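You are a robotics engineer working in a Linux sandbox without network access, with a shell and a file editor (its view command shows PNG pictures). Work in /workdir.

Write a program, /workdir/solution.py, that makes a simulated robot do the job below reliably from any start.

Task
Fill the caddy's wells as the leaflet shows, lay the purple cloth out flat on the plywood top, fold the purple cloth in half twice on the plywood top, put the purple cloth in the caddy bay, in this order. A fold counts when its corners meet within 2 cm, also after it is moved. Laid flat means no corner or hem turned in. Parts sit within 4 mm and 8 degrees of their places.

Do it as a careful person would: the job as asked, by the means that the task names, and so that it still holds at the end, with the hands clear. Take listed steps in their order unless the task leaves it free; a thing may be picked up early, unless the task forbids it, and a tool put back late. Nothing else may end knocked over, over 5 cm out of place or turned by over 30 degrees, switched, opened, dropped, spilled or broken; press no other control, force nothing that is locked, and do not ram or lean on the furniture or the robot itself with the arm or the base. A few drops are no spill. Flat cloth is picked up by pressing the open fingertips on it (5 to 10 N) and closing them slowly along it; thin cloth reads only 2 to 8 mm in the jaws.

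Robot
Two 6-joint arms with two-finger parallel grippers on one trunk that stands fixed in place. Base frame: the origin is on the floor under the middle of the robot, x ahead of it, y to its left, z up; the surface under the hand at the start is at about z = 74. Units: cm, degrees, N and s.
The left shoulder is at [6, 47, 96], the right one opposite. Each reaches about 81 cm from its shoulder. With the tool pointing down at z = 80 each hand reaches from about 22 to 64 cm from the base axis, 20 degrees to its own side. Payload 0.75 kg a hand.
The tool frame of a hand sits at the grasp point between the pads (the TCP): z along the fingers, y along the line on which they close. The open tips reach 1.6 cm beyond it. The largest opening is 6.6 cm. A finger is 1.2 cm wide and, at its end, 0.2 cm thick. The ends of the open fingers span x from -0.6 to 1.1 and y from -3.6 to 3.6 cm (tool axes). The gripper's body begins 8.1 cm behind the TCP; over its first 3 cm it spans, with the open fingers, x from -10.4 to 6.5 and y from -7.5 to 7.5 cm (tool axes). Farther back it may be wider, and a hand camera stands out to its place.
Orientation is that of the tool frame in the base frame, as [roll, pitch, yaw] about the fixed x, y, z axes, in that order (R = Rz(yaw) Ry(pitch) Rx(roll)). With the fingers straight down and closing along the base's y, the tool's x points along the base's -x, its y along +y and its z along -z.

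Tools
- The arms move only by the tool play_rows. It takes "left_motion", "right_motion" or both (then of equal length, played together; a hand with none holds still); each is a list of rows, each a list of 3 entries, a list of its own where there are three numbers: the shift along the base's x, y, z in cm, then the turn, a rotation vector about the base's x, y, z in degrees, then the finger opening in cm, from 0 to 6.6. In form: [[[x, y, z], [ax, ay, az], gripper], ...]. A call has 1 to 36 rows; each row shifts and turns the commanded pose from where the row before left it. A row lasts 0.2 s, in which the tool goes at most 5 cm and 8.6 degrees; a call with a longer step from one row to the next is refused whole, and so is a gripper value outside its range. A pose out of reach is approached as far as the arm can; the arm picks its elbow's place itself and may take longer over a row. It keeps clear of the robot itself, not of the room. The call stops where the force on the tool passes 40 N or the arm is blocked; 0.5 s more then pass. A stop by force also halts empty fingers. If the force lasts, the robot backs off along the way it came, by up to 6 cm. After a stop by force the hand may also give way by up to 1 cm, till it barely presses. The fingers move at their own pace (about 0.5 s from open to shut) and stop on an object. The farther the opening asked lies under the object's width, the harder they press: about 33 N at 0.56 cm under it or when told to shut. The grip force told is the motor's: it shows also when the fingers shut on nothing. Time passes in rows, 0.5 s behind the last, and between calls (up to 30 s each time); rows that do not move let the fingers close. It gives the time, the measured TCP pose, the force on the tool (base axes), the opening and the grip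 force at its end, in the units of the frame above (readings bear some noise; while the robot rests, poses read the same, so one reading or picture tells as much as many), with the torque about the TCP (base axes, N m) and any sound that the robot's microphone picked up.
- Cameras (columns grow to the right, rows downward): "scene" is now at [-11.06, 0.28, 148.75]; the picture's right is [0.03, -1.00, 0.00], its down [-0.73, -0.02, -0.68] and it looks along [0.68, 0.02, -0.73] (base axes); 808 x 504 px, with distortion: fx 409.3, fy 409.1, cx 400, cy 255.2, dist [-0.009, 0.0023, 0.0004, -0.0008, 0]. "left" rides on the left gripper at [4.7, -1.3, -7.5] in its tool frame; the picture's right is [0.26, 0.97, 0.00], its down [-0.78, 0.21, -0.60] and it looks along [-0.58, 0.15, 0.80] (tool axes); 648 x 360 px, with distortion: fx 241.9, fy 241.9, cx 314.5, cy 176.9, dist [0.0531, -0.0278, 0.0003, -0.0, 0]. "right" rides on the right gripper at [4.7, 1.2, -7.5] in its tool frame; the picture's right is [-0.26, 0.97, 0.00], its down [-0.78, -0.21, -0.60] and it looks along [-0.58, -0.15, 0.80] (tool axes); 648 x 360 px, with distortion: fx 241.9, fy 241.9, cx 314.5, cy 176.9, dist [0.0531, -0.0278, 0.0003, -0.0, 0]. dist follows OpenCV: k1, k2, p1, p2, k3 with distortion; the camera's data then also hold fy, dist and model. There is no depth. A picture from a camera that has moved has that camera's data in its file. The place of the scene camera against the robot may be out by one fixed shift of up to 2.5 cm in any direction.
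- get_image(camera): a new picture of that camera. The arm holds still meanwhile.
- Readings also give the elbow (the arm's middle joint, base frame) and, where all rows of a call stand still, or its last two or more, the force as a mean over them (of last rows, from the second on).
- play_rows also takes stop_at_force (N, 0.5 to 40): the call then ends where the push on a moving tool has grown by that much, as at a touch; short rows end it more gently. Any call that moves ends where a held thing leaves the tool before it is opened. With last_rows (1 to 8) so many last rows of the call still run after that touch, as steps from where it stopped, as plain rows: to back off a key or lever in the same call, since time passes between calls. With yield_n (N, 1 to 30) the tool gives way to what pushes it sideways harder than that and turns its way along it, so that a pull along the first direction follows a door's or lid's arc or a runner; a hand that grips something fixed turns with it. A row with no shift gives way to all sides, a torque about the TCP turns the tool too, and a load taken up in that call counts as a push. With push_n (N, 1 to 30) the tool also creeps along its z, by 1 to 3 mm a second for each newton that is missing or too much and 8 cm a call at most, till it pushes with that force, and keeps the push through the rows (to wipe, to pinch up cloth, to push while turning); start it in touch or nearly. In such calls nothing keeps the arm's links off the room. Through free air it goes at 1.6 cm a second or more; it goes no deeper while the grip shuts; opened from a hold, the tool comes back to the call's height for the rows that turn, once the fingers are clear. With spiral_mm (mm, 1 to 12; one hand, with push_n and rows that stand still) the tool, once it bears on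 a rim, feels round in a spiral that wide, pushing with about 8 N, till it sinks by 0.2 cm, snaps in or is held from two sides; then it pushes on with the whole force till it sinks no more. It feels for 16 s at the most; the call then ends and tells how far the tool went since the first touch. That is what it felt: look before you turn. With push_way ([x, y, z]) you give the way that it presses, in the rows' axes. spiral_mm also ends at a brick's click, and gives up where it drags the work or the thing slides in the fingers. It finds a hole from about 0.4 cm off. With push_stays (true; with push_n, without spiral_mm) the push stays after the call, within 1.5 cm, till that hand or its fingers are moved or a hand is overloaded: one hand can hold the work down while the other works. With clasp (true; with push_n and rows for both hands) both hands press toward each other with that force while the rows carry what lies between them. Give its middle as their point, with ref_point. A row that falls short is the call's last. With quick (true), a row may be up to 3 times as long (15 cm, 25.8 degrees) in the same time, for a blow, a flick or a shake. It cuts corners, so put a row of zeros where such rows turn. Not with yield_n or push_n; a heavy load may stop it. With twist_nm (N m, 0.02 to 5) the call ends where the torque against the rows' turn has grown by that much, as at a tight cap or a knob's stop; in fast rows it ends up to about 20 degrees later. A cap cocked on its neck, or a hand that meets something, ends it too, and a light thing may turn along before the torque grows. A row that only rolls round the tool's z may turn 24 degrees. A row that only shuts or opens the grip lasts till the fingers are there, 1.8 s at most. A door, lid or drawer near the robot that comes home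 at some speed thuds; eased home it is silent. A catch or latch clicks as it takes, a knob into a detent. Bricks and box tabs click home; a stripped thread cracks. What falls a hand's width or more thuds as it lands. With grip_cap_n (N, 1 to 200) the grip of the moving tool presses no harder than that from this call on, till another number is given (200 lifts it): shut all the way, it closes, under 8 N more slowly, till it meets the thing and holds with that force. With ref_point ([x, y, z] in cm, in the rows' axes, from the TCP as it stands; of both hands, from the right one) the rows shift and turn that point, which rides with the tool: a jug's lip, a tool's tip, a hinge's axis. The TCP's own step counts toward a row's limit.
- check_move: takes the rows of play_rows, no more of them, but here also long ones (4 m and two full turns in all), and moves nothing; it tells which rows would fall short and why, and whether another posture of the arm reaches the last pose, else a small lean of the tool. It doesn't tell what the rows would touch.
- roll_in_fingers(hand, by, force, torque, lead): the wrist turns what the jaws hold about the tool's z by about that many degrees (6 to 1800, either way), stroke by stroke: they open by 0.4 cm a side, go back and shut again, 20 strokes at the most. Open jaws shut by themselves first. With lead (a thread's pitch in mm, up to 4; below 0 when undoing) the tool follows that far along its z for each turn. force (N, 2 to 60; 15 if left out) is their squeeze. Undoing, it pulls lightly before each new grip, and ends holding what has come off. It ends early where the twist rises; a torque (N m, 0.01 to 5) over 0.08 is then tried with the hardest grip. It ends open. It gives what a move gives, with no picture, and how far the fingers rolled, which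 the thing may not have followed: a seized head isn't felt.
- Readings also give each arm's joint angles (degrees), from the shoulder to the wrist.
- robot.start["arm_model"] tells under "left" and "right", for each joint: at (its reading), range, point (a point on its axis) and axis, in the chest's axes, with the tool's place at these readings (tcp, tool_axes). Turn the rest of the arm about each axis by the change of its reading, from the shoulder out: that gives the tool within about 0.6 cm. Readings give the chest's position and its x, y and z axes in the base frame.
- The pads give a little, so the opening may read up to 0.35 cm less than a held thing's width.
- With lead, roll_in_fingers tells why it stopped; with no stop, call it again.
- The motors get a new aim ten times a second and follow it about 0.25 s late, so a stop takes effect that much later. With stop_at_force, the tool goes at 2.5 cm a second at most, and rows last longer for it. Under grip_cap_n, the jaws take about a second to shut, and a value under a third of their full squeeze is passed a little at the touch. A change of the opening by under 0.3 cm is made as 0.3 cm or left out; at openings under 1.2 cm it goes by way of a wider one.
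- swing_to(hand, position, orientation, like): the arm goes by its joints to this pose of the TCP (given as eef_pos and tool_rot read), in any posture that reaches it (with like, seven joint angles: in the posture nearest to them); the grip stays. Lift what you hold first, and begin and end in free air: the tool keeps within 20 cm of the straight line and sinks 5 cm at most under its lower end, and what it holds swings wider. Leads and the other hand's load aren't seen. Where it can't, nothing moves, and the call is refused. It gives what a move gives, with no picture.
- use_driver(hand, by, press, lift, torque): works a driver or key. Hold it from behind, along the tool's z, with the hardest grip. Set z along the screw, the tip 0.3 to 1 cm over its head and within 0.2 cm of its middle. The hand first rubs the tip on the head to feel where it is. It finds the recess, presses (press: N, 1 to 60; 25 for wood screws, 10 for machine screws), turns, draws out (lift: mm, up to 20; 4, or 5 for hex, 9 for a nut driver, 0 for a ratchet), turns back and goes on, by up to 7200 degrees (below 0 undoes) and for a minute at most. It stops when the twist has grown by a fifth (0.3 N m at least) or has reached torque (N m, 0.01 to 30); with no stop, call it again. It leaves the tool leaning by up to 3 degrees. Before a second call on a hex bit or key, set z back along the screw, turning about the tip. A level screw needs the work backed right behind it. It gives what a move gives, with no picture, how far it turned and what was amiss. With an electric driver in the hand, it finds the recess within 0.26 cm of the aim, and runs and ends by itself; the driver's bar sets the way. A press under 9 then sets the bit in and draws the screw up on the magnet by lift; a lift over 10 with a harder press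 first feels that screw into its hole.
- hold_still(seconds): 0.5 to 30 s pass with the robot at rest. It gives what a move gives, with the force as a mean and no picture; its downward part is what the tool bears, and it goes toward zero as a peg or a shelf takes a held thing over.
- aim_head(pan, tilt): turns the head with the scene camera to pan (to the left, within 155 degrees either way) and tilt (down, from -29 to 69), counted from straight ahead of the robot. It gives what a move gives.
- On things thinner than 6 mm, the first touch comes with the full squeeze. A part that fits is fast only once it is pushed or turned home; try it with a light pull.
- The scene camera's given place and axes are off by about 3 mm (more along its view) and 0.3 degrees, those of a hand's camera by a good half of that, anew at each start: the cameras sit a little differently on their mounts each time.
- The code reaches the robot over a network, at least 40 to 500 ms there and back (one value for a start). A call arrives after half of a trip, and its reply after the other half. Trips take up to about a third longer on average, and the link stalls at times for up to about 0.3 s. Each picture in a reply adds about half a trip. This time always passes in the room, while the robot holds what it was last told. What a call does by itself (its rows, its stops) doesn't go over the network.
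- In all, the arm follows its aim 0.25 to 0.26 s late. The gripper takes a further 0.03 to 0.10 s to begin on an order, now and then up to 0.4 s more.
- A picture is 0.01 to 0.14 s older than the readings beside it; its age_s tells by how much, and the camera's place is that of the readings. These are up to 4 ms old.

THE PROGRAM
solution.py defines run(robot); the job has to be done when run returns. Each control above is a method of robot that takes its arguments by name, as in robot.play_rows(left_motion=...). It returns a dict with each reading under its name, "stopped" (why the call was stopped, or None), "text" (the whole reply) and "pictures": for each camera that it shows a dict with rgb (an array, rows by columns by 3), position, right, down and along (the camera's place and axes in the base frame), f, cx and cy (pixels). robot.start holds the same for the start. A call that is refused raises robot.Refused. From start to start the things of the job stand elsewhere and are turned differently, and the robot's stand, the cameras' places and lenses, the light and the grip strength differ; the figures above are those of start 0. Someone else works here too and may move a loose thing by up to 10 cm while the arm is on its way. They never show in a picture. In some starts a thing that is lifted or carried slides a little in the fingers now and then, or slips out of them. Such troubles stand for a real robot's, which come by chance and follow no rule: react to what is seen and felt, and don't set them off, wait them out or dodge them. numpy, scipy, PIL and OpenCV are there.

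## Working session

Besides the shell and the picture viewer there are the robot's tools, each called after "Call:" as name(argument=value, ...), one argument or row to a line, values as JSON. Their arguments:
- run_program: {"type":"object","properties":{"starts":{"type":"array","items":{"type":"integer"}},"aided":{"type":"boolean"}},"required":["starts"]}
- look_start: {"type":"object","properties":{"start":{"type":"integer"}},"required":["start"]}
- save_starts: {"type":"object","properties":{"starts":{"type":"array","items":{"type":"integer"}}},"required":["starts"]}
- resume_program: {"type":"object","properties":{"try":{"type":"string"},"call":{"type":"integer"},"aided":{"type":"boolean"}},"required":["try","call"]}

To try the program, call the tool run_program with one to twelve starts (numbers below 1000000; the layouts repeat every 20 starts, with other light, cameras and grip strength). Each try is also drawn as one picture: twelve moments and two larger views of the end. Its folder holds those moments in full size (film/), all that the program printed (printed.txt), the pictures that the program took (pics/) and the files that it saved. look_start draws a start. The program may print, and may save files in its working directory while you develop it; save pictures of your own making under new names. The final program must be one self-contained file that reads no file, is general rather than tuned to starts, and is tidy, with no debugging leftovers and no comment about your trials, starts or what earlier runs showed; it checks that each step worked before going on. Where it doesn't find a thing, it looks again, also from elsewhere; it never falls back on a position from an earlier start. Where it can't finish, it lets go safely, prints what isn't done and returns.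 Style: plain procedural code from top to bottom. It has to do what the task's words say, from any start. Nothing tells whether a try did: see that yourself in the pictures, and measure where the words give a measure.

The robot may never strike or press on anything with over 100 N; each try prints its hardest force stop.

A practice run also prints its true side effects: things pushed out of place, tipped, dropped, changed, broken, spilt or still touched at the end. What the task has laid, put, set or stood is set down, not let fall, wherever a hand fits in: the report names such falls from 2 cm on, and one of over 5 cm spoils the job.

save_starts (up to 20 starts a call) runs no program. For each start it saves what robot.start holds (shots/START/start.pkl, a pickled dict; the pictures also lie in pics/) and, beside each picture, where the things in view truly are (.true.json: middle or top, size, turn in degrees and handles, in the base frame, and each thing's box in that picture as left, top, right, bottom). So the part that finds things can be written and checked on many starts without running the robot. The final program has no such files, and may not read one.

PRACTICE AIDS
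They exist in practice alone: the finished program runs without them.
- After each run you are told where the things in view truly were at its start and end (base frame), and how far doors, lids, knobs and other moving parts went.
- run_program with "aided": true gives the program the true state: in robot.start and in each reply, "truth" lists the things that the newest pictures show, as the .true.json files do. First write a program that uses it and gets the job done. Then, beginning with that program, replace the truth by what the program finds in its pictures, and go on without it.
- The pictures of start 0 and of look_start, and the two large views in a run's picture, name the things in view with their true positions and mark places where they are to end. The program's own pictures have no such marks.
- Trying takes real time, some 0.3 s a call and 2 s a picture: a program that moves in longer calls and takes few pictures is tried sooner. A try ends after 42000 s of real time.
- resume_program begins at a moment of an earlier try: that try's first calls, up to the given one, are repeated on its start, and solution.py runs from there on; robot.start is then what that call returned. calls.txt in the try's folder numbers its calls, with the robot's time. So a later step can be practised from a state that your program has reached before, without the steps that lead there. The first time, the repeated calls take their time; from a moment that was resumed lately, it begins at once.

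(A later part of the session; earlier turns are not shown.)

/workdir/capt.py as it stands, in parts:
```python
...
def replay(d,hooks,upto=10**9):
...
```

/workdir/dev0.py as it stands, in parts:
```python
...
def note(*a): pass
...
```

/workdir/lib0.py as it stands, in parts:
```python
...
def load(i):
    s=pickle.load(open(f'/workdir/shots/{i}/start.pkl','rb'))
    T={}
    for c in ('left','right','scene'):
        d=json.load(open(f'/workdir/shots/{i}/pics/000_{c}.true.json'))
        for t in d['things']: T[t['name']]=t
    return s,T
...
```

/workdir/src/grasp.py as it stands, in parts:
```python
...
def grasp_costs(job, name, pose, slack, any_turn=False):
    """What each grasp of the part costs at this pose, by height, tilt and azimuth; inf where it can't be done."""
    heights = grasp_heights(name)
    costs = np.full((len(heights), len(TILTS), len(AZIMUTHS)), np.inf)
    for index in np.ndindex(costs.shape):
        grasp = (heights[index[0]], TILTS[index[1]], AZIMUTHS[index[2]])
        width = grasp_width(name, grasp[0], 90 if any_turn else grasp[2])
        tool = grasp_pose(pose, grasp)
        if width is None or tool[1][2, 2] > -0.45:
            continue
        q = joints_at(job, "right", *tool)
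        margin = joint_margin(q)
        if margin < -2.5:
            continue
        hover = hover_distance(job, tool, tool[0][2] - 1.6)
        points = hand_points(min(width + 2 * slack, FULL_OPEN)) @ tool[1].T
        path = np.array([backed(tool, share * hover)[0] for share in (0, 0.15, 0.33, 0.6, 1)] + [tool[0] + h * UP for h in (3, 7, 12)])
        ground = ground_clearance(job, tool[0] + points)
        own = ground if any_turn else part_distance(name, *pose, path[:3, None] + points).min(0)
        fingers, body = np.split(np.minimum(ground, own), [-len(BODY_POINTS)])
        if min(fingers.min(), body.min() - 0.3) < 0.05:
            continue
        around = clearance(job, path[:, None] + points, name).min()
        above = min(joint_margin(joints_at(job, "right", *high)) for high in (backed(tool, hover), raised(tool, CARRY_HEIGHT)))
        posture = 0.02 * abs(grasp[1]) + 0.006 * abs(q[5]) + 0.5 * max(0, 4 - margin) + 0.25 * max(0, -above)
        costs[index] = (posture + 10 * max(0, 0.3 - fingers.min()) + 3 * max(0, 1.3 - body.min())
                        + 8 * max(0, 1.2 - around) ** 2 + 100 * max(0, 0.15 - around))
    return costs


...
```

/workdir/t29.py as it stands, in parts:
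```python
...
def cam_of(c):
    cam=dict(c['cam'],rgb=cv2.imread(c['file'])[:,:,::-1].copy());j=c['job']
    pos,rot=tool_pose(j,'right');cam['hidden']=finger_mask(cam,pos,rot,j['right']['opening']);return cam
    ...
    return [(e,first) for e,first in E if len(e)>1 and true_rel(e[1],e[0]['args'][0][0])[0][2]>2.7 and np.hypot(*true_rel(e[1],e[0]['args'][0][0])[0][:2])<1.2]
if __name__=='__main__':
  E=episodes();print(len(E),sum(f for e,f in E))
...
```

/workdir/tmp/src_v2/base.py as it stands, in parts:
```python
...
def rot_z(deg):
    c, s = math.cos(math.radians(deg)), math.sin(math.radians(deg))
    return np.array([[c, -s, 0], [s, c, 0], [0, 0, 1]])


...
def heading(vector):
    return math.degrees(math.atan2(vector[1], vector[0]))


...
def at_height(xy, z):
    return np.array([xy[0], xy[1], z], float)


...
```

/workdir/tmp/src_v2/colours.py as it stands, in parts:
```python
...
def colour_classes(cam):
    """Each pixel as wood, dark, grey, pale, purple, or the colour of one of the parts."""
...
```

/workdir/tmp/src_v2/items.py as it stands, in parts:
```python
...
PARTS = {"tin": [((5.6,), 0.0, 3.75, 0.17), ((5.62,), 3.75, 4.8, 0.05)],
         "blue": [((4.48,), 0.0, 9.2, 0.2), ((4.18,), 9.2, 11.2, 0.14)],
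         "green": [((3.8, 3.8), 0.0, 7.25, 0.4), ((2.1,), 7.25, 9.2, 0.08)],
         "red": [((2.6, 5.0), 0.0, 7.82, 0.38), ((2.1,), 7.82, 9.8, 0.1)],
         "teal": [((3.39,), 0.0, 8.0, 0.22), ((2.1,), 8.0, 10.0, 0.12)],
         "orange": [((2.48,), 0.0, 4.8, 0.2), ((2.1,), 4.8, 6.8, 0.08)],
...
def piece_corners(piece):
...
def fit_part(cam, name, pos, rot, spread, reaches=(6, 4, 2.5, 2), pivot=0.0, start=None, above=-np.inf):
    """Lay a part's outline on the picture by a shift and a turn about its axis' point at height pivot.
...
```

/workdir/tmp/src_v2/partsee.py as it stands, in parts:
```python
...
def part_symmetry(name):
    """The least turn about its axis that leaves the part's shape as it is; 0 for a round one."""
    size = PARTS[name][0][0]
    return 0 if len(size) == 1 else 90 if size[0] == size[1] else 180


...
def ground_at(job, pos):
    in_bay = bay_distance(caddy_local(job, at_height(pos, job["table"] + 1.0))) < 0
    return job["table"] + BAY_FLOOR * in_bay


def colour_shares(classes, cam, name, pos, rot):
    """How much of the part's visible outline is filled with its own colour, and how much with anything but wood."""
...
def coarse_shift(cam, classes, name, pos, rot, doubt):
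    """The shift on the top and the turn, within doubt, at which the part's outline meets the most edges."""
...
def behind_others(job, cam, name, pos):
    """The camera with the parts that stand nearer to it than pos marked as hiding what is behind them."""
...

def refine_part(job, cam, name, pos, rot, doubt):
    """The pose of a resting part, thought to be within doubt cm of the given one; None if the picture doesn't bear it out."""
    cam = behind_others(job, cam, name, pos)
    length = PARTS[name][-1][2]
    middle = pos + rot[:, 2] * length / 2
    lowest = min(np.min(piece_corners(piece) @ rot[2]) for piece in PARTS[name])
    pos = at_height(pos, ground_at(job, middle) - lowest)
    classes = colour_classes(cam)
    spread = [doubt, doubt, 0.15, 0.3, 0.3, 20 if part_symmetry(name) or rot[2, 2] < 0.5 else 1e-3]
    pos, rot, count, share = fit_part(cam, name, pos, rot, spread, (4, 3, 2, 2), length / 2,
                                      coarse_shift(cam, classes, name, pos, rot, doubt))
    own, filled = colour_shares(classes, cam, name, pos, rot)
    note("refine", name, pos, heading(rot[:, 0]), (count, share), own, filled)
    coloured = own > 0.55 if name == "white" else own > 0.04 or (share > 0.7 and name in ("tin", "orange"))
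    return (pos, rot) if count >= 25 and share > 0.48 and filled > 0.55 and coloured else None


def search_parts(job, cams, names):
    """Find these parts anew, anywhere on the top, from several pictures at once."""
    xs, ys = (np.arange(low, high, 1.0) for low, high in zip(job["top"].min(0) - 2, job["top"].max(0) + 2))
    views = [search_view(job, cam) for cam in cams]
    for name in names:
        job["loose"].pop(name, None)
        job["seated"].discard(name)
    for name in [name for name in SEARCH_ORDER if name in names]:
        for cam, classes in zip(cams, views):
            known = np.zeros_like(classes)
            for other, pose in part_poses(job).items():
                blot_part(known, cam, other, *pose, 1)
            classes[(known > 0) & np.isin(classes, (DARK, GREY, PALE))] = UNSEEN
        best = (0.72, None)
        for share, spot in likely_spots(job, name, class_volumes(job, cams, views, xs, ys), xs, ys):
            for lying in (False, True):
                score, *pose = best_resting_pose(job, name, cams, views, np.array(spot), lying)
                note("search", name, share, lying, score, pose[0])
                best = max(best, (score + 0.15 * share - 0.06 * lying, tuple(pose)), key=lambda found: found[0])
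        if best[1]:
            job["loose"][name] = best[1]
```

Call:
run_program(
  starts=[4,7,22,23,26,30,32,33,34,35,36,38],
  aided=true,
)

```text
start 4: the program ran to its end; ended at 330 s after 180 calls; force stops 0; side effects: none; picture: runs/024_start4/film.png
truly, at the start (base frame, cm): wax tin middle [48.7, -23.3, 76.4], turned -123.0 degrees; pocket lube can middle [60.2, -28.7, 79.6], turned -139.0 degrees; tyre sealant bottle middle [34.4, -42.9, 78.6], turned -73.0 degrees; chrome polish bottle middle [41.8, -32.4, 78.9], turned 102.0 degrees; visor spray bottle middle [36.8, -23.8, 79.0], turned 19.0 degrees; touch-up paint bottle middle [60.8, -21.6, 77.4], turned 4.0 degrees; spare bulb case middle [42.4, -41.9, 76.9], turned 158.0 degrees; purple cloth middle [45.1, 33.6, 75.9], its own corners [[40.6, 33.2, 74.1], [46.2, 25.1, 74.1], [39.3, 28.9, 77.4], [52.1, 44.9, 74.1]], 22% lying open; plywood top top [61.0, 5.0, 74.0], turned -90.0 degrees; caddy bay top [39.6, -5.0, 74.4], turned -90.0 degrees; care kit caddy middle [46.0, -5.0, 75.5], turned -90.0 degrees
truly, at the end (base frame, cm): wax tin middle [58.9, 1.4, 76.8], turned 0.0 degrees; pocket lube can middle [59.2, -5.8, 80.0], turned -124.0 degrees; tyre sealant bottle middle [59.2, -12.3, 79.0], turned -89.0 degrees; chrome polish bottle middle [52.7, 1.8, 79.3], turned 90.0 degrees; visor spray bottle middle [52.7, -4.3, 79.4], turned 4.0 degrees; touch-up paint bottle middle [52.9, -8.8, 77.8], turned 33.0 degrees; spare bulb case middle [52.7, -13.1, 77.3], turned 90.0 degrees; purple cloth middle [45.1, 33.6, 75.9], its own corners [[40.6, 33.2, 74.1], [46.2, 25.1, 74.1], [39.3, 28.9, 77.4], [52.1, 44.9, 74.1]], 22% lying open; plywood top top [61.0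, 5.0, 74.0], turned -90.0 degrees; caddy bay top [39.6, -5.0, 74.4], turned -90.0 degrees

start 7: the program ran to its end; ended at 263 s after 161 calls; force stops 0; side effects: none; picture: runs/024_start7/film.png
truly, at the start (base frame, cm): wax tin middle [64.3, -21.4, 76.4], turned -116.0 degrees; pocket lube can middle [44.5, -26.2, 79.6], turned 109.0 degrees; tyre sealant bottle middle [23.4, -43.3, 78.6], turned 64.0 degrees; chrome polish bottle middle [44.2, -39.4, 78.9], turned -116.0 degrees; visor spray bottle middle [35.0, -20.8, 79.0], turned -67.0 degrees; touch-up paint bottle middle [36.5, -29.7, 77.4], turned 4.0 degrees; spare bulb case middle [23.0, -28.9, 76.9], turned -113.0 degrees; purple cloth middle [36.8, 22.0, 76.5], its own corners [[32.2, 20.3, 74.1], [37.4, 11.9, 74.1], [31.1, 18.4, 77.7], [40.7, 33.4, 74.1]], 20% lying open; plywood top top [51.0, 5.0, 74.0], turned -90.0 degrees; caddy bay top [29.6, -5.0, 74.4], turned -90.0 degrees; care kit caddy middle [36.0, -5.0, 75.5], turned -90.0 degrees; leaflet middle [68.5, 5.8, 87.3], turned -94.0 degrees
truly, at the end (base frame, cm): wax tin middle [48.9, 1.4, 76.8], turned -115.0 degrees; pocket lube can middle [49.3, -5.7, 80.0], turned 126.0 degrees; tyre sealant bottle middle [49.3, -12.0, 79.0], turned -1.0 degrees; chrome polish bottle middle [42.7, 1.8, 79.3], turned -89.0 degrees; visor spray bottle middle [42.9, -4.0, 79.4], turned -170.0 degrees; touch-up paint bottle middle [42.8, -8.6, 77.8], turned 49.0 degrees; spare bulb case middle [42.8, -13.0, 77.3], turned 91.0 degrees; purple cloth middle [36.8, 22.0, 76.5], its own corners [[32.2, 20.3, 74.1], [37.4, 11.9, 74.1], [31.1, 18.4, 77.7], [40.7, 33.4, 74.1]], 20% lying open; plywood top top [51.0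, 5.0, 74.0], turned -90.0 degrees; caddy bay top [29.7, -4.9, 74.4], turned -90.0 degrees

start 22: the program ran to its end; ended at 391 s after 223 calls; force stops 0; side effects: none; picture: runs/024_start22/film.png
truly, at the start (base frame, cm): wax tin middle [60.1, -22.1, 76.4], turned 41.0 degrees; pocket lube can middle [63.3, -10.5, 79.6], turned -146.0 degrees; tyre sealant bottle middle [37.9, -22.1, 78.6], turned 34.0 degrees; chrome polish bottle middle [51.4, -28.2, 78.9], turned 168.0 degrees; visor spray bottle middle [44.4, -35.3, 79.0], turned 24.0 degrees; touch-up paint bottle middle [33.4, -30.0, 77.4], turned -111.0 degrees; spare bulb case middle [28.4, -26.4, 76.9], turned 8.0 degrees; purple cloth middle [45.5, 37.0, 76.0], its own corners [[40.5, 36.5, 74.1], [46.9, 29.7, 74.1], [47.5, 31.3, 77.4], [48.8, 49.8, 74.1]], 23% lying open; plywood top top [56.0, 10.0, 74.0], turned -90.0 degrees; caddy bay top [34.6, 0.0, 74.4], turned -90.0 degrees; care kit caddy middle [41.0, 0.0, 75.5], turned -90.0 degrees
truly, at the end (base frame, cm): wax tin middle [54.1, 6.5, 76.8], turned 116.0 degrees; pocket lube can middle [54.3, -0.8, 80.0], turned -131.0 degrees; tyre sealant bottle middle [54.2, -7.2, 79.0], turned 0.0 degrees; chrome polish bottle middle [49.3, 14.6, 76.8], turned -1.0 degrees; visor spray bottle middle [47.8, 0.9, 79.4], turned 9.0 degrees; touch-up paint bottle middle [48.0, -3.7, 77.8], turned -81.0 degrees; spare bulb case middle [47.8, -8.1, 77.3], turned -90.0 degrees; purple cloth middle [45.5, 37.0, 76.0], its own corners [[40.5, 36.5, 74.1], [46.9, 29.7, 74.1], [47.5, 31.3, 77.4], [48.8, 49.8, 74.1]], 23% lying open; plywood top top [56.0, 10.0, 74.0], turned -90.0 degrees; caddy bay top [34.8, 0.2,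 74.4], turned -90.0 degrees

start 23: the program ran to its end; ended at 264 s after 152 calls; force stops 0; side effects: none; picture: runs/024_start23/film.png
truly, at the start (base frame, cm): wax tin middle [57.4, -27.3, 76.4], turned 2.0 degrees; pocket lube can middle [41.8, -40.7, 79.6], turned 141.0 degrees; tyre sealant bottle middle [28.7, -23.2, 78.6], turned -77.0 degrees; chrome polish bottle middle [49.5, -27.7, 78.9], turned -168.0 degrees; visor spray bottle middle [26.0, -30.8, 79.0], turned -125.0 degrees; touch-up paint bottle middle [44.4, -20.7, 77.4], turned -94.0 degrees; spare bulb case middle [27.0, -37.5, 76.9], turned 156.0 degrees; purple cloth middle [39.1, 26.7, 76.2], its own corners [[34.0, 25.9, 74.1], [38.4, 16.9, 74.1], [33.3, 25.3, 77.5], [47.1, 34.5, 74.1]], 20% lying open; plywood top top [51.0, 5.0, 74.0], turned -90.0 degrees; caddy bay top [29.6, -5.0, 74.4], turned -90.0 degrees; care kit caddy middle [36.0, -5.0, 75.5], turned -90.0 degrees; leaflet middle [70.7, 2.0, 87.3], turned -83.0 degrees
truly, at the end (base frame, cm): wax tin middle [48.9, 1.6, 76.8], turned -58.0 degrees; pocket lube can middle [49.4, -5.5, 80.0], turned 165.0 degrees; tyre sealant bottle middle [49.5, -11.8, 79.0], turned 0.0 degrees; chrome polish bottle middle [42.7, 2.0, 79.3], turned -90.0 degrees; visor spray bottle middle [42.8, -3.9, 79.4], turned 149.0 degrees; touch-up paint bottle middle [43.0, -8.5, 77.8], turned -49.0 degrees; spare bulb case middle [43.1, -12.7, 77.3], turned 90.0 degrees; purple cloth middle [39.1, 26.7, 76.2], its own corners [[34.0, 25.9, 74.1], [38.4, 16.9, 74.1], [33.3, 25.3, 77.5], [47.1, 34.5, 74.1]], 20% lying open; plywood top top [51.0, 5.0, 74.0], turned -90.0 degrees; caddy bay top [29.8, -4.7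, 74.4], turned -90.0 degrees

start 26: the program ran to its end; ended at 270 s after 151 calls; force stops 0; side effects: none; picture: runs/024_start26/film.png
truly, at the start (base frame, cm): wax tin middle [41.9, -43.8, 76.4], turned 94.0 degrees; pocket lube can middle [32.0, -47.8, 79.6], turned 12.0 degrees; tyre sealant bottle middle [34.4, -38.2, 78.6], turned -178.0 degrees; chrome polish bottle middle [50.7, -43.6, 78.9], turned 71.0 degrees; visor spray bottle middle [65.9, -35.0, 79.0], turned 144.0 degrees; touch-up paint bottle middle [44.1, -53.9, 77.4], turned 45.0 degrees; spare bulb case middle [50.7, -36.0, 76.9], turned 78.0 degrees; purple cloth middle [42.4, 11.0, 76.1], its own corners [[38.2, 8.9, 74.1], [45.3, 1.6, 74.1], [37.3, 6.4, 77.3], [50.3, 18.9, 74.1]], 21% lying open; plywood top top [61.0, -10.0, 74.0], turned -90.0 degrees; caddy bay top [39.6, -20.0, 74.4], turned -90.0 degrees; care kit caddy middle [46.0, -20.0, 75.5], turned -90.0 degrees
truly, at the end (base frame, cm): wax tin middle [58.9, -13.5, 76.8], turned 140.0 degrees; pocket lube can middle [59.1, -20.9, 80.0], turned 74.0 degrees; tyre sealant bottle middle [59.2, -27.3, 79.0], turned -90.0 degrees; chrome polish bottle middle [52.6, -13.3, 79.3], turned 90.0 degrees; visor spray bottle middle [52.7, -19.1, 79.4], turned -171.0 degrees; touch-up paint bottle middle [52.8, -23.8, 77.8], turned 135.0 degrees; spare bulb case middle [52.8, -28.1, 77.3], turned 91.0 degrees; purple cloth middle [42.4, 11.0, 76.1], its own corners [[38.2, 8.9, 74.1], [45.3, 1.6, 74.1], [37.3, 6.4, 77.3], [50.3, 18.9, 74.1]], 21% lying open; plywood top top [61.0, -10.0, 74.0], turned -90.0 degrees; caddy bay top [39.6, -20.0, 74.4], turned -90.0 degrees

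start 30: the program ran to its end; ended at 242 s after 161 calls; force stops 0; side effects: none; picture: runs/024_start30/film.png
truly, at the start (base frame, cm): wax tin middle [40.5, -29.7, 76.4], turned -179.0 degrees; pocket lube can middle [53.0, -30.2, 79.6], turned -27.0 degrees; tyre sealant bottle middle [44.7, -42.1, 78.6], turned 19.0 degrees; chrome polish bottle middle [61.8, -24.2, 78.9], turned -173.0 degrees; visor spray bottle middle [68.2, -35.7, 79.0], turned 31.0 degrees; touch-up paint bottle middle [60.0, -36.5, 77.4], turned -35.0 degrees; spare bulb case middle [30.3, -37.4, 76.9], turned -26.0 degrees; purple cloth middle [47.3, 30.5, 75.6], its own corners [[41.7, 30.1, 74.1], [48.6, 22.5, 74.1], [53.1, 21.9, 74.1], [53.0, 43.5, 74.3]], 29% lying open; plywood top top [61.0, 0.0, 74.0], turned -90.0 degrees; caddy bay top [39.6, -10.0, 74.4], turned -90.0 degrees; care kit caddy middle [46.0, -10.0, 75.5], turned -90.0 degrees
truly, at the end (base frame, cm): wax tin middle [58.7, -3.7, 76.8], turned -120.0 degrees; pocket lube can middle [59.2, -10.9, 80.0], turned -12.0 degrees; tyre sealant bottle middle [59.1, -17.3, 79.0], turned 180.0 degrees; chrome polish bottle middle [52.6, -3.3, 79.3], turned 91.0 degrees; visor spray bottle middle [52.7, -9.2, 79.4], turned 77.0 degrees; touch-up paint bottle middle [52.7, -13.8, 77.8], turned 24.0 degrees; spare bulb case middle [52.8, -18.1, 77.3], turned -89.0 degrees; purple cloth middle [47.3, 30.5, 75.6], its own corners [[41.7, 30.1, 74.1], [48.6, 22.5, 74.1], [53.1, 21.9, 74.1], [53.0, 43.5, 74.3]], 29% lying open; plywood top top [61.0, 0.0, 74.0], turned -90.0 degrees; caddy bay top [39.6, -10.0, 74.4], turned -90.0 degrees

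start 32: the program ran to its end; ended at 252 s after 158 calls; force stops 0; side effects: none; picture: runs/024_start32/film.png
truly, at the start (base frame, cm): wax tin middle [32.9, -47.6, 76.4], turned -18.0 degrees; pocket lube can middle [62.8, -32.0, 79.6], turned -22.0 degrees; tyre sealant bottle middle [39.6, -37.3, 78.6], turned 20.0 degrees; chrome polish bottle middle [47.2, -54.3, 78.9], turned -101.0 degrees; visor spray bottle middle [53.8, -36.8, 79.0], turned 116.0 degrees; touch-up paint bottle middle [52.0, -30.3, 77.4], turned 163.0 degrees; spare bulb case middle [53.5, -50.6, 76.9], turned 64.0 degrees; purple cloth middle [46.9, 21.9, 76.5], its own corners [[42.8, 20.6, 74.1], [48.3, 16.3, 74.1], [42.2, 22.2, 74.1], [49.4, 33.0, 74.1]], 21% lying open; plywood top top [61.0, -5.0, 74.0], turned -90.0 degrees; caddy bay top [39.6, -15.0, 74.4], turned -90.0 degrees; care kit caddy middle [46.0, -15.0, 75.5], turned -90.0 degrees
truly, at the end (base frame, cm): wax tin middle [58.6, -8.7, 76.8], turned -32.0 degrees; pocket lube can middle [59.2, -15.8, 80.0], turned -4.0 degrees; tyre sealant bottle middle [59.3, -22.3, 79.0], turned 90.0 degrees; chrome polish bottle middle [52.6, -8.2, 79.3], turned -90.0 degrees; visor spray bottle middle [52.7, -14.1, 79.4], turned 40.0 degrees; touch-up paint bottle middle [52.7, -18.8, 77.8], turned -139.0 degrees; spare bulb case middle [52.7, -23.1, 77.3], turned 91.0 degrees; purple cloth middle [46.9, 21.9, 76.5], its own corners [[42.8, 20.6, 74.1], [48.3, 16.3, 74.1], [42.2, 22.2, 74.1], [49.4, 33.0, 74.1]], 21% lying open; plywood top top [61.0, -5.0, 74.0], turned -90.0 degrees; caddy bay top [39.6, -15.0, 74.4], turned -90.0 degrees

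start 33: the program ran to its end; ended at 248 s after 159 calls; force stops 0; side effects: none; picture: runs/024_start33/film.png
truly, at the start (base frame, cm): wax tin middle [55.2, -46.1, 76.4], turned 157.0 degrees; pocket lube can middle [58.0, -32.4, 79.6], turned -39.0 degrees; tyre sealant bottle middle [46.1, -50.7, 78.6], turned -141.0 degrees; chrome polish bottle middle [45.6, -37.2, 78.9], turned 173.0 degrees; visor spray bottle middle [37.9, -30.5, 79.0], turned 116.0 degrees; touch-up paint bottle middle [40.0, -50.5, 77.4], turned -121.0 degrees; spare bulb case middle [34.8, -41.4, 76.9], turned -62.0 degrees; purple cloth middle [53.1, 22.3, 76.1], its own corners [[47.9, 19.9, 74.1], [54.4, 11.6, 74.1], [47.4, 22.5, 77.8], [58.9, 34.5, 74.2]], 22% lying open; plywood top top [61.0, -5.0, 74.0], turned -90.0 degrees; caddy bay top [39.6, -15.0, 74.4], turned -90.0 degrees; care kit caddy middle [46.0, -15.0, 75.5], turned -90.0 degrees
truly, at the end (base frame, cm): wax tin middle [58.7, -8.5, 76.8], turned -173.0 degrees; pocket lube can middle [59.1, -15.8, 80.0], turned -24.0 degrees; tyre sealant bottle middle [59.1, -22.3, 79.0], turned -90.0 degrees; chrome polish bottle middle [52.6, -8.2, 79.3], turned 90.0 degrees; visor spray bottle middle [52.7, -14.3, 79.4], turned 174.0 degrees; touch-up paint bottle middle [52.8, -18.7, 77.8], turned -46.0 degrees; spare bulb case middle [52.7, -23.2, 77.3], turned -90.0 degrees; purple cloth middle [53.1, 22.3, 76.1], its own corners [[47.9, 19.9, 74.1], [54.4, 11.6, 74.1], [47.4, 22.5, 77.8], [58.9, 34.5, 74.2]], 22% lying open; plywood top top [61.0, -5.0, 74.0], turned -90.0 degrees; caddy bay top [39.6, -15.0, 74.4], turned -90.0 degrees

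start 34: the program ran to its end; ended at 322 s after 194 calls; force stops 0; side effects: none; picture: runs/024_start34/film.png
truly, at the start (base frame, cm): wax tin middle [38.1, -29.2, 76.4], turned -86.0 degrees; pocket lube can middle [67.7, -15.8, 79.6], turned -152.0 degrees; tyre sealant bottle middle [35.8, -20.9, 78.6], turned -5.0 degrees; chrome polish bottle middle [47.1, -25.3, 78.9], turned -21.0 degrees; visor spray bottle middle [43.5, -41.8, 79.0], turned 27.0 degrees; touch-up paint bottle middle [53.8, -27.8, 77.4], turned 153.0 degrees; spare bulb case middle [62.6, -31.8, 76.9], turned 59.0 degrees; purple cloth middle [48.6, 28.3, 75.6], its own corners [[44.6, 28.3, 74.1], [47.7, 19.1, 74.1], [42.0, 28.6, 74.1], [57.6, 41.9, 74.4]], 26% lying open; plywood top top [61.0, 5.0, 74.0], turned -90.0 degrees; caddy bay top [39.6, -5.0, 74.4], turned -90.0 degrees; care kit caddy middle [46.0, -5.0, 75.5], turned -90.0 degrees
truly, at the end (base frame, cm): wax tin middle [58.8, 1.4, 76.8], turned -176.0 degrees; pocket lube can middle [59.1, -5.9, 80.0], turned -137.0 degrees; tyre sealant bottle middle [59.2, -12.3, 79.0], turned 90.0 degrees; chrome polish bottle middle [52.6, 1.8, 79.3], turned 90.0 degrees; visor spray bottle middle [52.7, -4.3, 79.4], turned 41.0 degrees; touch-up paint bottle middle [52.8, -8.9, 77.8], turned -161.0 degrees; spare bulb case middle [52.7, -13.2, 77.3], turned 90.0 degrees; purple cloth middle [48.6, 28.3, 75.6], its own corners [[44.6, 28.3, 74.1], [47.7, 19.1, 74.1], [42.0, 28.6, 74.1], [57.6, 41.9, 74.4]], 26% lying open; plywood top top [61.0, 5.0, 74.0], turned -90.0 degrees; caddy bay top [39.6, -5.0, 74.4], turned -90.0 degrees

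start 35: the program ran to its end; ended at 240 s after 154 calls; force stops 0; side effects: none; picture: runs/024_start35/film.png
truly, at the start (base frame, cm): wax tin middle [23.5, -53.4, 76.4], turned 83.0 degrees; pocket lube can middle [28.8, -39.9, 79.6], turned -173.0 degrees; tyre sealant bottle middle [49.7, -50.3, 78.6], turned 140.0 degrees; chrome polish bottle middle [44.2, -39.8, 78.9], turned -99.0 degrees; visor spray bottle middle [51.2, -35.8, 79.0], turned 10.0 degrees; touch-up paint bottle middle [27.0, -30.3, 77.4], turned -88.0 degrees; spare bulb case middle [55.4, -43.7, 76.9], turned -121.0 degrees; purple cloth middle [36.0, 13.9, 76.1], its own corners [[31.0, 13.5, 74.1], [34.5, 4.4, 74.1], [29.8, 14.0, 76.4], [45.8, 21.8, 74.1]], 19% lying open; plywood top top [51.0, -5.0, 74.0], turned -90.0 degrees; caddy bay top [29.6, -15.0, 74.4], turned -90.0 degrees; care kit caddy middle [36.0, -15.0, 75.5], turned -90.0 degrees; leaflet middle [71.9, -16.2, 87.3], turned -87.0 degrees
truly, at the end (base frame, cm): wax tin middle [48.7, -8.6, 76.8], turned -160.0 degrees; pocket lube can middle [49.3, -15.7, 80.0], turned -161.0 degrees; tyre sealant bottle middle [49.2, -22.2, 79.0], turned -90.0 degrees; chrome polish bottle middle [42.6, -8.3, 79.3], turned -90.0 degrees; visor spray bottle middle [42.8, -14.0, 79.4], turned -64.0 degrees; touch-up paint bottle middle [42.8, -18.7, 77.8], turned -58.0 degrees; spare bulb case middle [42.9, -22.9, 77.3], turned -90.0 degrees; purple cloth middle [36.0, 13.9, 76.1], its own corners [[31.0, 13.5, 74.1], [34.5, 4.4, 74.1], [29.8, 14.0, 76.4], [45.8, 21.8, 74.1]], 19% lying open; plywood top top [51.0, -5.0, 74.0], turned -90.0 degrees; caddy bay top [29.6, -14.9, 74.4], turned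 -90.0 degrees

start 36: the program ran to its end; ended at 253 s after 162 calls; force stops 0; side effects: none; picture: runs/024_start36/film.png
truly, at the start (base frame, cm): wax tin middle [28.7, -21.1, 76.4], turned 107.0 degrees; pocket lube can middle [51.3, -24.0, 79.6], turned -177.0 degrees; tyre sealant bottle middle [52.0, -35.5, 78.6], turned -85.0 degrees; chrome polish bottle middle [66.4, -29.6, 78.9], turned 19.0 degrees; visor spray bottle middle [39.4, -26.7, 79.0], turned 172.0 degrees; touch-up paint bottle middle [61.7, -23.7, 77.4], turned -70.0 degrees; spare bulb case middle [39.8, -35.7, 76.9], turned 91.0 degrees; purple cloth middle [48.1, 30.4, 75.6], its own corners [[44.7, 30.8, 74.1], [45.9, 19.6, 74.1], [41.3, 26.2, 74.6], [58.2, 41.1, 74.1]], 26% lying open; plywood top top [56.0, 5.0, 74.0], turned -90.0 degrees; caddy bay top [34.6, -5.0, 74.4], turned -90.0 degrees; care kit caddy middle [41.0, -5.0, 75.5], turned -90.0 degrees
truly, at the end (base frame, cm): wax tin middle [53.8, 1.3, 76.8], turned 32.0 degrees; pocket lube can middle [54.3, -5.7, 80.0], turned -163.0 degrees; tyre sealant bottle middle [54.2, -12.3, 79.0], turned 0.0 degrees; chrome polish bottle middle [47.6, 1.7, 79.3], turned 92.0 degrees; visor spray bottle middle [47.8, -4.1, 79.4], turned -128.0 degrees; touch-up paint bottle middle [47.7, -8.9, 77.8], turned -25.0 degrees; spare bulb case middle [47.8, -13.1, 77.3], turned 91.0 degrees; purple cloth middle [48.1, 30.4, 75.6], its own corners [[44.7, 30.8, 74.1], [45.9, 19.6, 74.1], [41.3, 26.2, 74.6], [58.2, 41.1, 74.1]], 26% lying open; plywood top top [56.0, 5.0, 74.0], turned -90.0 degrees; caddy bay top [34.6, -5.0, 74.4], turned -90.0 degrees

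start 38: the program ran to its end; ended at 249 s after 158 calls; force stops 0; side effects: none; picture: runs/024_start38/film.png
truly, at the start (base frame, cm): wax tin middle [36.2, -29.8, 76.4], turned 157.0 degrees; pocket lube can middle [59.9, -31.0, 79.6], turned 56.0 degrees; tyre sealant bottle middle [30.1, -38.7, 78.6], turned -171.0 degrees; chrome polish bottle middle [46.1, -25.4, 78.9], turned 155.0 degrees; visor spray bottle middle [40.3, -46.6, 79.0], turned 10.0 degrees; touch-up paint bottle middle [51.7, -42.7, 77.4], turned -109.0 degrees; spare bulb case middle [26.8, -28.5, 76.9], turned -141.0 degrees; purple cloth middle [43.3, 26.2, 76.3], its own corners [[39.0, 26.8, 74.1], [43.6, 17.8, 74.1], [36.3, 22.4, 78.3], [51.3, 37.2, 74.1]], 22% lying open; plywood top top [56.0, 0.0, 74.0], turned -90.0 degrees; caddy bay top [34.6, -10.0, 74.4], turned -90.0 degrees; care kit caddy middle [41.0, -10.0, 75.5], turned -90.0 degrees
truly, at the end (base frame, cm): wax tin middle [53.9, -3.6, 76.8], turned -145.0 degrees; pocket lube can middle [54.4, -10.7, 80.0], turned 68.0 degrees; tyre sealant bottle middle [54.2, -17.2, 79.0], turned -90.0 degrees; chrome polish bottle middle [47.7, -3.1, 79.3], turned 90.0 degrees; visor spray bottle middle [47.9, -9.0, 79.4], turned -51.0 degrees; touch-up paint bottle middle [47.9, -13.6, 77.8], turned -34.0 degrees; spare bulb case middle [47.8, -18.1, 77.3], turned -90.0 degrees; purple cloth middle [43.3, 26.2, 76.3], its own corners [[39.0, 26.8, 74.1], [43.6, 17.8, 74.1], [36.3, 22.4, 78.3], [51.3, 37.2, 74.1]], 22% lying open; plywood top top [56.0, 0.0, 74.0], turned -90.0 degrees; caddy bay top [34.7, -9.9, 74.4], turned -90.0 degrees
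```

```bash
cd /workdir; for s in 4 7 22 23 26 30 32 33 34 35 36 38; do f=runs/024_start$s/log.txt; echo $s entries $(grep -c "] entry" $f) pecks $(grep -c "in by 0.8" $f) amb $(grep -c "in by 1.3" $f) down $(grep -c "down?" $f) plans $(grep -c "] plan" $f) surveys $(grep -c "] survey" $f) stops $(grep -c STOPPED $f) $(tail -1 $f | cut -c1-16); done; grep -n -E "plan|STOPPED|survey|entry|in by|down|seated|load |closed" runs/024_start22/log.txt | sed -n '/plan red/,$p' | cut -c1-230 | head -60
```

```text
4 entries 11 pecks 8 amb 0 down 7 plans 10 surveys 1 stops 0 [180 330 1079] E
7 entries 10 pecks 9 amb 2 down 7 plans 8 surveys 1 stops 0 [161 263 938] EN
22 entries 15 pecks 14 amb 2 down 7 plans 13 surveys 6 stops 1 [223 390 1242] E
23 entries 9 pecks 8 amb 1 down 7 plans 7 surveys 1 stops 0 [152 264 929] EN
26 entries 9 pecks 8 amb 1 down 7 plans 8 surveys 1 stops 0 [151 269 909] EN
30 entries 9 pecks 8 amb 1 down 7 plans 9 surveys 1 stops 0 [161 242 865] EN
32 entries 11 pecks 8 amb 0 down 7 plans 8 surveys 1 stops 0 [158 251 918] EN
33 entries 12 pecks 8 amb 0 down 7 plans 7 surveys 1 stops 0 [159 248 897] EN
34 entries 13 pecks 11 amb 1 down 7 plans 12 surveys 2 stops 0 [194 322 1032] E
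35 entries 8 pecks 7 amb 0 down 7 plans 8 surveys 2 stops 0 [154 240 865] EN
36 entries 12 pecks 8 amb 2 down 7 plans 7 surveys 1 stops 0 [162 253 895] EN
38 entries 11 pecks 9 amb 2 down 7 plans 7 surveys 1 stops 0 [158 249 884] EN
99:[84 148 534] plan red {'cost': 11.168642522509696, 'grasp': (9.25, 39, 255), 'turn': 180, 'spot': None} least 0.03 9.76
106:[90 160 571] closed 1.99 2.1
107:[91 162 579] STOPPED ['right'] stopped in row 6 (right hand): the held thing left the tool; the commanded pose is now the [(array([ 52.5, -28.2,  94.7]), array([ 0.8,  0.6, -0.9]))]
122:[98 176 622] survey {'red': ([-0.69, 0.37, 1.2], 90, -87), 'teal': ([-0.3, -0.29, 0.0], 0, 0), 'orange': ([0.11, -0.43, 0.0], 0, 0), 'white': ([-0.05, -0.19, 0.0], 0, -8)}
123:[98 176 622] plan red {'cost': 11.692693125457913, 'grasp': (9.25, 53, 255), 'turn': 180, 'spot': None} least 1.21 9.76
136:[105 191 664] survey {'red': ([-0.69, 0.37, 1.2], 90, -87), 'teal': ([-0.3, -0.29, 0.0], 0, 0), 'orange': ([0.11, -0.43, 0.0], 0, 0), 'white': ([-0.05, -0.19, 0.0], 0, 7)}
137:[105 191 665] plan red {'cost': 11.692693125457913, 'grasp': (9.25, 53, 255), 'turn': 180, 'spot': None} least 1.21 9.76
143:[111 204 701] closed 1.99 2.1
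145:[114 213 739] load slipped? (17, 0.3333333333333333) (17, 0.3333333333333333) [-0.04, 0.06, 0.03] [0.02, 0.01, 2.21]
146:[114 213 739] load red [-0.02, 0.05, 0.03] [0.02, 0.01, 2.5] (17, 0.3333333333333333) ([-1.18, -3.96, -0.32], 37, -82)
149:[118 219 762] load slipped? (20, 0.38461538461538464) (19, 0.36538461538461536) [-0.0, 0.1, -0.06] [0.02, -0.01, 0.77]
150:[118 219 762] load red [-0.01, 0.11, -0.06] [0.03, -0.02, 0.53] (20, 0.38461538461538464) ([-1.07, -3.5, -0.15], 31, -85)
152:[118 219 762] entry [0.07, -0.3, 1.11] [0.21, -0.45, -0.18] true ([0.99, 3.09, 3.8], 31, 85, 'caddy', [41.2, 0.2], -90.0)
153:[119 221 772] in by 0.8? -0.12 [-2.1, -2.1, 3.5] true ([0.69, 3.49, 1.8], 31, 86, 'caddy', [41.2, 0.2], -90.0)
154:[120 223 781] down? 0.23 [0.9, 1.6, 2.1] true ([0.89, 3.59, 0.4], 31, 86, 'caddy', [41.2, 0.2], -90.0)
157:[123 227 795] seated? red 14 0.19 true ([1.39, 7.39, -2.5], 71, 88, 'caddy', [41.2, 0.2], -90.0)
159:[125 230 806] seated? red 17 0.2 true ([1.39, 7.39, -2.5], 71, 88, 'caddy', [41.2, 0.2], -90.0)
171:[130 237 833] survey {'red': ([-0.52, 0.34, -0.3], 71, -58), 'teal': ([-0.45, 0.01, 0.0], 0, 0), 'orange': ([0.11, -0.43, 0.0], 0, 0), 'white': ([-0.05, -0.19, 0.0], 0, -8)}
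172:[130 237 833] plan red {'cost': inf, 'grasp': (5.000000000000001, -16, 0), 'turn': 0, 'spot': None} least inf 9.77
182:[135 246 860] survey {'red': ([-0.52, 0.34, -0.3], 71, -58), 'teal': ([-0.45, 0.01, 0.0], 0, 0), 'orange': ([0.11, -0.43, 0.0], 0, 0), 'white': ([-0.05, -0.19, 0.0], 0, -8)}
183:[135 246 860] plan red {'cost': inf, 'grasp': (5.000000000000001, -16, 0), 'turn': 0, 'spot': None} least inf 9.77
195:[140 254 888] survey {'red': ([-0.52, 0.34, -0.3], 71, -58), 'teal': ([-0.2, -0.24, 0.0], 0, 0), 'orange': ([0.11, -0.43, 0.0], 0, 0), 'white': ([-0.05, -0.19, 0.0], 0, 7)}
196:[140 254 890] plan teal {'cost': 3.525933074804023, 'grasp': (5.2, 24, 45), 'turn': 0, 'spot': None} least 0.01 2.6
202:[146 268 926] closed 3.17 3.39
204:[149 273 952] load teal [0.03, -0.1, -0.04] [-0.02, -0.07, -0.0] (70, 0.813953488372093) ([-0.02, -0.06, 0.1], 1, 0)
206:[152 278 968] load teal [0.04, 0.01, -0.18] [-0.04, -0.11, 0.0] (71, 0.8160919540229885) ([-0.02, -0.08, 0.04], 1, 0)
208:[152 278 968] entry [0.3, -0.0, 1.23] [0.33, -0.34, -0.51] true ([0.19, 0.01, 3.7], 1, 0, 'caddy', [41.2, 0.2], -90.0)
209:[153 280 974] in by 0.8? 0.69 [0.2, 0.7, 11.5] true ([0.09, 0.01, 2.4], 1, 0, 'caddy', [41.3, 0.4], -90.0)
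210:[156 283 984] load teal [0.04, 0.0, -0.12] [0.01, -0.02, 0.0] (70, 0.8045977011494253) ([-0.05, -0.05, 0.07], 0, 0)
212:[156 283 984] entry [0.07, -0.03, 0.93] [0.04, 0.08, -0.06] true ([-0.01, -0.09, 3.4], 0, 0, 'caddy', [41.3, 0.3], -90.0)
213:[157 286 989] in by 0.8? -0.02 [1.8, 1.8, 4.2] true ([-0.11, 0.01, 1.8], 0, 0, 'caddy', [41.3, 0.3], -90.0)
214:[158 288 994] down? 0.08 [1.6, 2.7, 4.1] true ([-0.11, 0.01, 0.1], 0, 0, 'caddy', [41.3, 0.3], -90.0)
217:[161 291 1004] seated? teal 74 0.86 true ([-0.11, 0.01, 0.0], 0, 0, 'caddy', [41.3, 0.3], -90.0)
218:[161 291 1005] plan white {'cost': 3.293818628931678, 'grasp': (4.8, 8, 0), 'turn': 0, 'spot': None} least 0.17 2.57
226:[169 303 1034] closed 2.11 2.2
228:[172 310 1050] load white [0.0, -0.04, 0.07] [0.08, -0.09, 0.03] (37, 0.9736842105263158) ([-0.07, -0.08, 0.13], 0, 0)
230:[175 314 1060] load white [-0.0, 0.01, 0.02] [0.08, -0.08, 0.04] (37, 0.9736842105263158) ([-0.15, -0.06, 0.06], 1, 0)
232:[175 314 1060] entry [0.12, -0.08, 1.08] [0.3, -0.48, 0.06] true ([0.09, -0.06, 3.7], 1, 0, 'caddy', [41.3, 0.3], -90.0)
233:[176 317 1066] in by 0.8? 0.53 [-9.6, -10.3, 8.5] true ([-0.01, -0.06, 2.4], 2, 0, 'caddy', [41.3, 0.3], -90.0)
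234:[179 320 1076] load white [-0.07, -0.02, 0.06] [-0.07, 0.09, -0.01] (35, 0.9210526315789473) ([-0.09, -0.04, 0.09], 2, 0)
236:[179 320 1076] entry [0.07, 0.04, 1.07] [-0.07, 0.19, -0.29] true ([-0.01, 0.04, 3.7], 2, 0, 'caddy', [41.3, 0.3], -90.0)
237:[180 322 1081] in by 0.8? 0.48 [4.8, 4.0, 9.5] true ([-0.01, -0.06, 2.4], 3, 0, 'caddy', [41.3, 0.3], -90.0)
238:[181 324 1086] in by 1.3? 0.56 [4.0, 2.7, 10.7] true ([0.09, 0.04, 2.3], 6, 1, 'caddy', [41.3, 0.3], -90.0)
239:[184 327 1095] load slipped? (18, 0.47368421052631576) (38, 1.0) [-0.45, -0.06, 0.07] [-0.05, 7.36, 0.04]
240:[184 327 1095] load white [-0.45, -0.06, 0.07] [-0.05, 7.36, 0.04] (38, 1.0) ([-0.08, -0.04, 0.07], 7, 0)
242:[184 327 1095] entry [-0.42, -0.07, 1.13] [-0.03, 7.34, 0.18] true ([-0.21, -0.06, 3.7], 7, 0, 'caddy', [41.1, 0.2], -90.0)
243:[187 331 1105] load white [-0.01, 0.0, 0.02] [-0.04, 0.04, 0.03] (39, 1.0) ([-0.07, -0.09, 0.06], 1, 0)
245:[187 331 1105] entry [-0.19, 0.0, 0.86] [-0.4, 0.18, 0.02] true ([-0.41, 0.04, 3.5], 1, 0, 'caddy', [41.1, 0.2], -90.0)
246:[188 334 1111] in by 0.8? 0.63 [-6.5, -5.8, 8.5] true ([-0.11, 0.14, 2.5], 0, 0, 'caddy', [41.1, 0.2], -90.0)
247:[191 337 1121] load white [-0.01, 0.0, -0.0] [-0.03, 0.03, 0.03] (38, 0.9743589743589743) ([-0.11, -0.1, 0.04], 0, 0)
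249:[191 337 1121] entry [0.18, -0.05, 1.15] [0.13, 0.04, -0.04] true ([0.39, -0.06, 3.8], 0, 0, 'caddy', [41.1, 0.2], -90.0)
250:[192 339 1127] in by 0.8? 0.61 [-2.9, -2.4, 11.0] true ([0.29, 0.24, 2.5], 0, 0, 'caddy', [41.1, 0.2], -90.0)
251:[195 343 1136] load white [-0.02, 0.0, 0.01] [-0.04, 0.04, 0.01] (37, 0.9487179487179487) ([-0.05, -0.04, 0.05], 0, 0)
253:[195 343 1136] entry [-0.01, 0.11, 1.04] [0.13, -0.1, -0.02] true ([-0.21, 0.24, 3.7], 0, 0, 'caddy', [41.2, 0.2], -90.0)
254:[196 345 1142] in by 0.8? 0.66 [0.9, 2.4, 10.8] true ([-0.01, 0.44, 2.6], 0, 0, 'caddy', [41.2, 0.2], -90.0)
255:[199 348 1151] load white [-0.03, 0.01, 0.02] [-0.02, 0.03, 0.03] (38, 0.9743589743589743) ([-0.09, -0.05, 0.06], 1, 0)
257:[199 348 1151] entry [-0.05, -0.02, 0.95] [-0.17, -0.03, 0.13] true ([-0.21, -0.26, 3.6], 1, 0, 'caddy', [41.2, 0.2], -90.0)
258:[200 351 1157] in by 0.8? -0.02 [1.0, 2.4, 4.5] true ([-0.11, -0.16, 1.9], 1, 0, 'caddy', [41.2, 0.2], -90.0)
259:[201 353 1162] down? 0.06 [-0.4, 1.0, 5.1] true ([-0.11, -0.16, 0.2], 1, 0, 'caddy', [41.2, 0.2], -90.0)
262:[204 357 1171] seated? white 36 1.0 true ([-0.21, -0.16, -0.0], 0, 0, 'caddy', [41.2, 0.2], -90.0)
```

```bash
cd /workdir; sed -n 107,144p runs/024_start22/log.txt | cut -c1-200; grep -h "plan " runs/024_start*/log.txt | sed 's/.*plan //' | awk '{print $1, substr($5,2,4), $6, $11}' | sort | uniq -c | sort -k2,2 -k1,1nr | awk '{printf "%s %s %s %s %s | ", $1,$2,$3,$4,substr($5,1,4)} END {print ""}'; grep -h "] load " runs/024_start*/log.txt | grep -v slipped | sed 's/.*] (\([0-9]*\), \([0-9.]*\)).*/\2/' | sort -n | head -20 | cut -c1-4 | tr '\n' ' '
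```

```text
[91 162 579] STOPPED ['right'] stopped in row 6 (right hand): the held thing left the tool; the commanded pose is now the [(array([ 52.5, -28.2,  94.7]), array([ 0.8,  0.6, -0.9]))]
[91 162 579] withdrawn [0.0, 0.0, 0.0]
[98 176 620] track caddy [-0.03, 0.04, 0.0] -0.16 246 0.99
[98 176 621] search red 1.0 False 0.91 [47.25, -31.25, 74.0]
[98 176 621] search red 1.0 True 1.06 [49.67, -29.93, 76.5]
[98 176 621] search teal 1.0 False 0.92 [45.25, -35.5, 74.0]
[98 176 621] search teal 1.0 True 0.85 [43.17, -34.5, 75.69]
[98 176 621] search orange 1.0 False 0.96 [34.67, -30.33, 74.0]
[98 176 621] search orange 1.0 True 0.84 [35.61, -31.03, 75.24]
[98 176 621] search white 1.0 False 1.22 [29.5, -26.5, 74.0]
[98 176 622] search white 1.0 True 1.15 [30.25, -29.55, 76.1]
[98 176 622] search white 0.30000001192092896 False 0.85 [74.25, 25.25, 74.0]
[98 176 622] search white 0.30000001192092896 True 0.87 [72.7, 24.95, 76.1]
[98 176 622] search white 0.30000001192092896 False 0.88 [86.42, 27.83, 74.0]
[98 176 622] search white 0.30000001192092896 True 0.94 [84.45, 27.37, 76.1]
[98 176 622] survey {'red': ([-0.69, 0.37, 1.2], 90, -87), 'teal': ([-0.3, -0.29, 0.0], 0, 0), 'orange': ([0.11, -0.43, 0.0], 0, 0), 'white': ([-0.05, -0.19, 0.0], 0, -8)}
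[98 176 622] plan red {'cost': 11.692693125457913, 'grasp': (9.25, 53, 255), 'turn': 180, 'spot': None} least 1.21 9.76
[100 183 640] refine red [49.98, -31.04, 76.49] 2.39 (34, 0.4657534246575342) 0.22 0.94
[105 191 663] track caddy [-0.03, 0.04, 0.0] -0.16 249 1.0
[105 191 664] search red 1.0 False 0.91 [47.25, -31.25, 74.0]
[105 191 664] search red 1.0 True 1.07 [49.67, -29.93, 76.5]
[105 191 664] search teal 1.0 False 0.92 [45.25, -35.5, 74.0]
[105 191 664] search teal 1.0 True 0.85 [43.42, -34.5, 75.69]
[105 191 664] search orange 1.0 False 0.95 [34.67, -30.33, 74.0]
[105 191 664] search orange 1.0 True 0.84 [32.56, -29.4, 75.24]
[105 191 664] search white 1.0 False 1.21 [29.5, -26.5, 74.0]
[105 191 664] search white 1.0 True 1.15 [30.25, -29.3, 76.1]
[105 191 664] search white 0.30000001192092896 False 0.85 [74.25, 25.25, 74.0]
[105 191 664] search white 0.30000001192092896 True 0.87 [72.7, 24.95, 76.1]
[105 191 664] survey {'red': ([-0.69, 0.37, 1.2], 90, -87), 'teal': ([-0.3, -0.29, 0.0], 0, 0), 'orange': ([0.11, -0.43, 0.0], 0, 0), 'white': ([-0.05, -0.19, 0.0], 0, 7)}
[105 191 665] plan red {'cost': 11.692693125457913, 'grasp': (9.25, 53, 255), 'turn': 180, 'spot': None} least 1.21 9.76
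[107 198 681] refine red [49.97, -30.82, 76.49] 2.34 (43, 0.5972222222222222) 0.22 0.96
[108 200 687] arrive [[0.09, 0.08, -0.01]]
[109 200 689] refine red [50.62, -30.63, 76.41] -0.44 (36, 0.5625) 0.29 0.95
[109 200 689] approached red ([0.23, -0.32, 1.11], 90, -87)
[110 203 695] at grasp [-0.02, -0.07, -0.19] [2.6, -0.8, 3.5]
[111 204 701] closed 1.99 2.1
[112 206 711] withdrawn [-0.01, -0.13, -0.05]
6 blue 6.39 16, None | 3 blue 6.39 24, None | 2 blue 6.39 32, None | 2 blue 6.39 39, None | 1 blue 6.39 8, None | 4 green 4.39 32, None | 4 green 4.39 8, None | 3 green 4.39 16, None | 2 green 4.39 0, None | 2 green 6.25 24, None | 1 green 4.39 39, None | 8 orange 4.05 0, None | 4 orange 6.25 16, None | 6 red 6.82 53, None | 5 red 5.00 16, None | 2 red 5.00 -16, None | 2 red 5.00 8, None | 2 red 9.25 0, arra | 2 red 9.25 53, None | 1 red 5.00 24, None | 1 red 5.00 32, None | 1 red 5.00 46, None | 1 red 6.82 32, None | 1 red 9.25 39, None | 7 teal 5.2, 24, None | 5 teal 5.2, 0, None | 4 tin 4.25 24, None | 2 tin 4.05 0, None | 2 tin 4.25 32, None | 2 tin 4.25 46, None | 1 tin 4.25 16, None | 1 tin 4.25 39, None | 1 tin 4.25 53, None | 9 white 4.05 0, None | 2 white 4.8, 8, None | 1 white 4.05 8, None | 1 white 4.8, 24, None | 
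0.33 0.37 0.38 0.48 0.49 0.52 0.53 0.55 0.55 0.56 0.58 0.6 0.60 0.61 0.62 0.63 0.63 0.63 0.64 0.64 
```

```bash
cd /workdir; python3 - <<'E'
s=open('src/partsee.py').read()
a=s.index('def refine_part');b=s.index('def search_parts')
s=s[:a]+'''def refine_part(job, cam, name, pos, rot, doubt):
    """The pose of a resting part, thought to be within doubt cm of the given one; None if the picture doesn't bear it out."""
    cam = behind_others(job, cam, name, pos)
    length, lying = PARTS[name][-1][2], rot[2, 2] < 0.5
    ground = ground_at(job, pos + rot[:, 2] * length / 2)
    classes = colour_classes(cam)
    spread = [doubt, doubt, 0.15, 0.3, 0.3, 20 if part_symmetry(name) or lying else 1e-3]
    fits = []
    for rolled in (rot, rot @ rot_z(90))[:1 + (lying and part_symmetry(name) == 180)]:
        foot = at_height(pos, ground - min(np.min(piece_corners(piece) @ rolled[2]) for piece in PARTS[name]))
        fits.append(fit_part(cam, name, foot, rolled, spread, (4, 3, 2, 2), length / 2,
                             coarse_shift(cam, classes, name, foot, rolled, doubt)))
    pos, rot, count, share = max(fits, key=lambda fit: fit[3])
    own, filled = colour_shares(classes, cam, name, pos, rot)
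    note("refine", name, pos, heading(rot[:, 0]), [fit[2:] for fit in fits], own, filled)
    coloured = own > 0.55 if name == "white" else own > 0.04 or (share > 0.7 and name in ("tin", "orange"))
    return (pos, rot) if count >= 25 and share > 0.48 and filled > 0.55 and coloured else None


'''+s[b:]
open('src/partsee.py','w').write(s)
s=open('src/grasp.py').read()
s=s.replace('''        costs[index] = (posture + 10 *''','''        swing = 4 * (1 - pose[1][2, 2]) * max(0, abs(grasp[0] - 0.47 * PARTS[name][-1][2]) - 1.3)
        costs[index] = (posture + swing + 10 *''')
open('src/grasp.py','w').write(s)
E
python3 - <<'E'
import sys;sys.argv=['x']
exec(open('/workdir/capt.py').read().split("if __name__")[0])
import pickle
O=replay('024_start22',('refine_part',),112)
pickle.dump(O,open('/workdir/tmp/capt_r22.pkl','wb'))
E
python3 - <<'E'
from t29 import *
import dev0
dev0.note=lambda *a:print(*a)
for c in pickle.load(open('tmp/capt_r22.pkl','rb')):
    if c['args'][0]=='red' and c['k']>95: refine_part(c['job'],cam_of(c),*c['args'])
E
```

```text
024_start22 stop at 113
refine red [ 50.58 -30.3   75.23] 58.9911303908032 [(34, 0.4657534246575342), (61, 0.8714285714285714)] 0.37526331628046944 0.9497442070418297
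refine red [ 50.55 -30.33  75.24] 41.130511399948645 [(43, 0.5972222222222222), (63, 0.9130434782608695)] 0.37648902821316615 0.9601880877742947
refine red [ 50.51 -30.36  75.23] 88.71268217872198 [(36, 0.5625), (58, 0.8529411764705882)] 0.3918961365302063 0.9491152758873417
```

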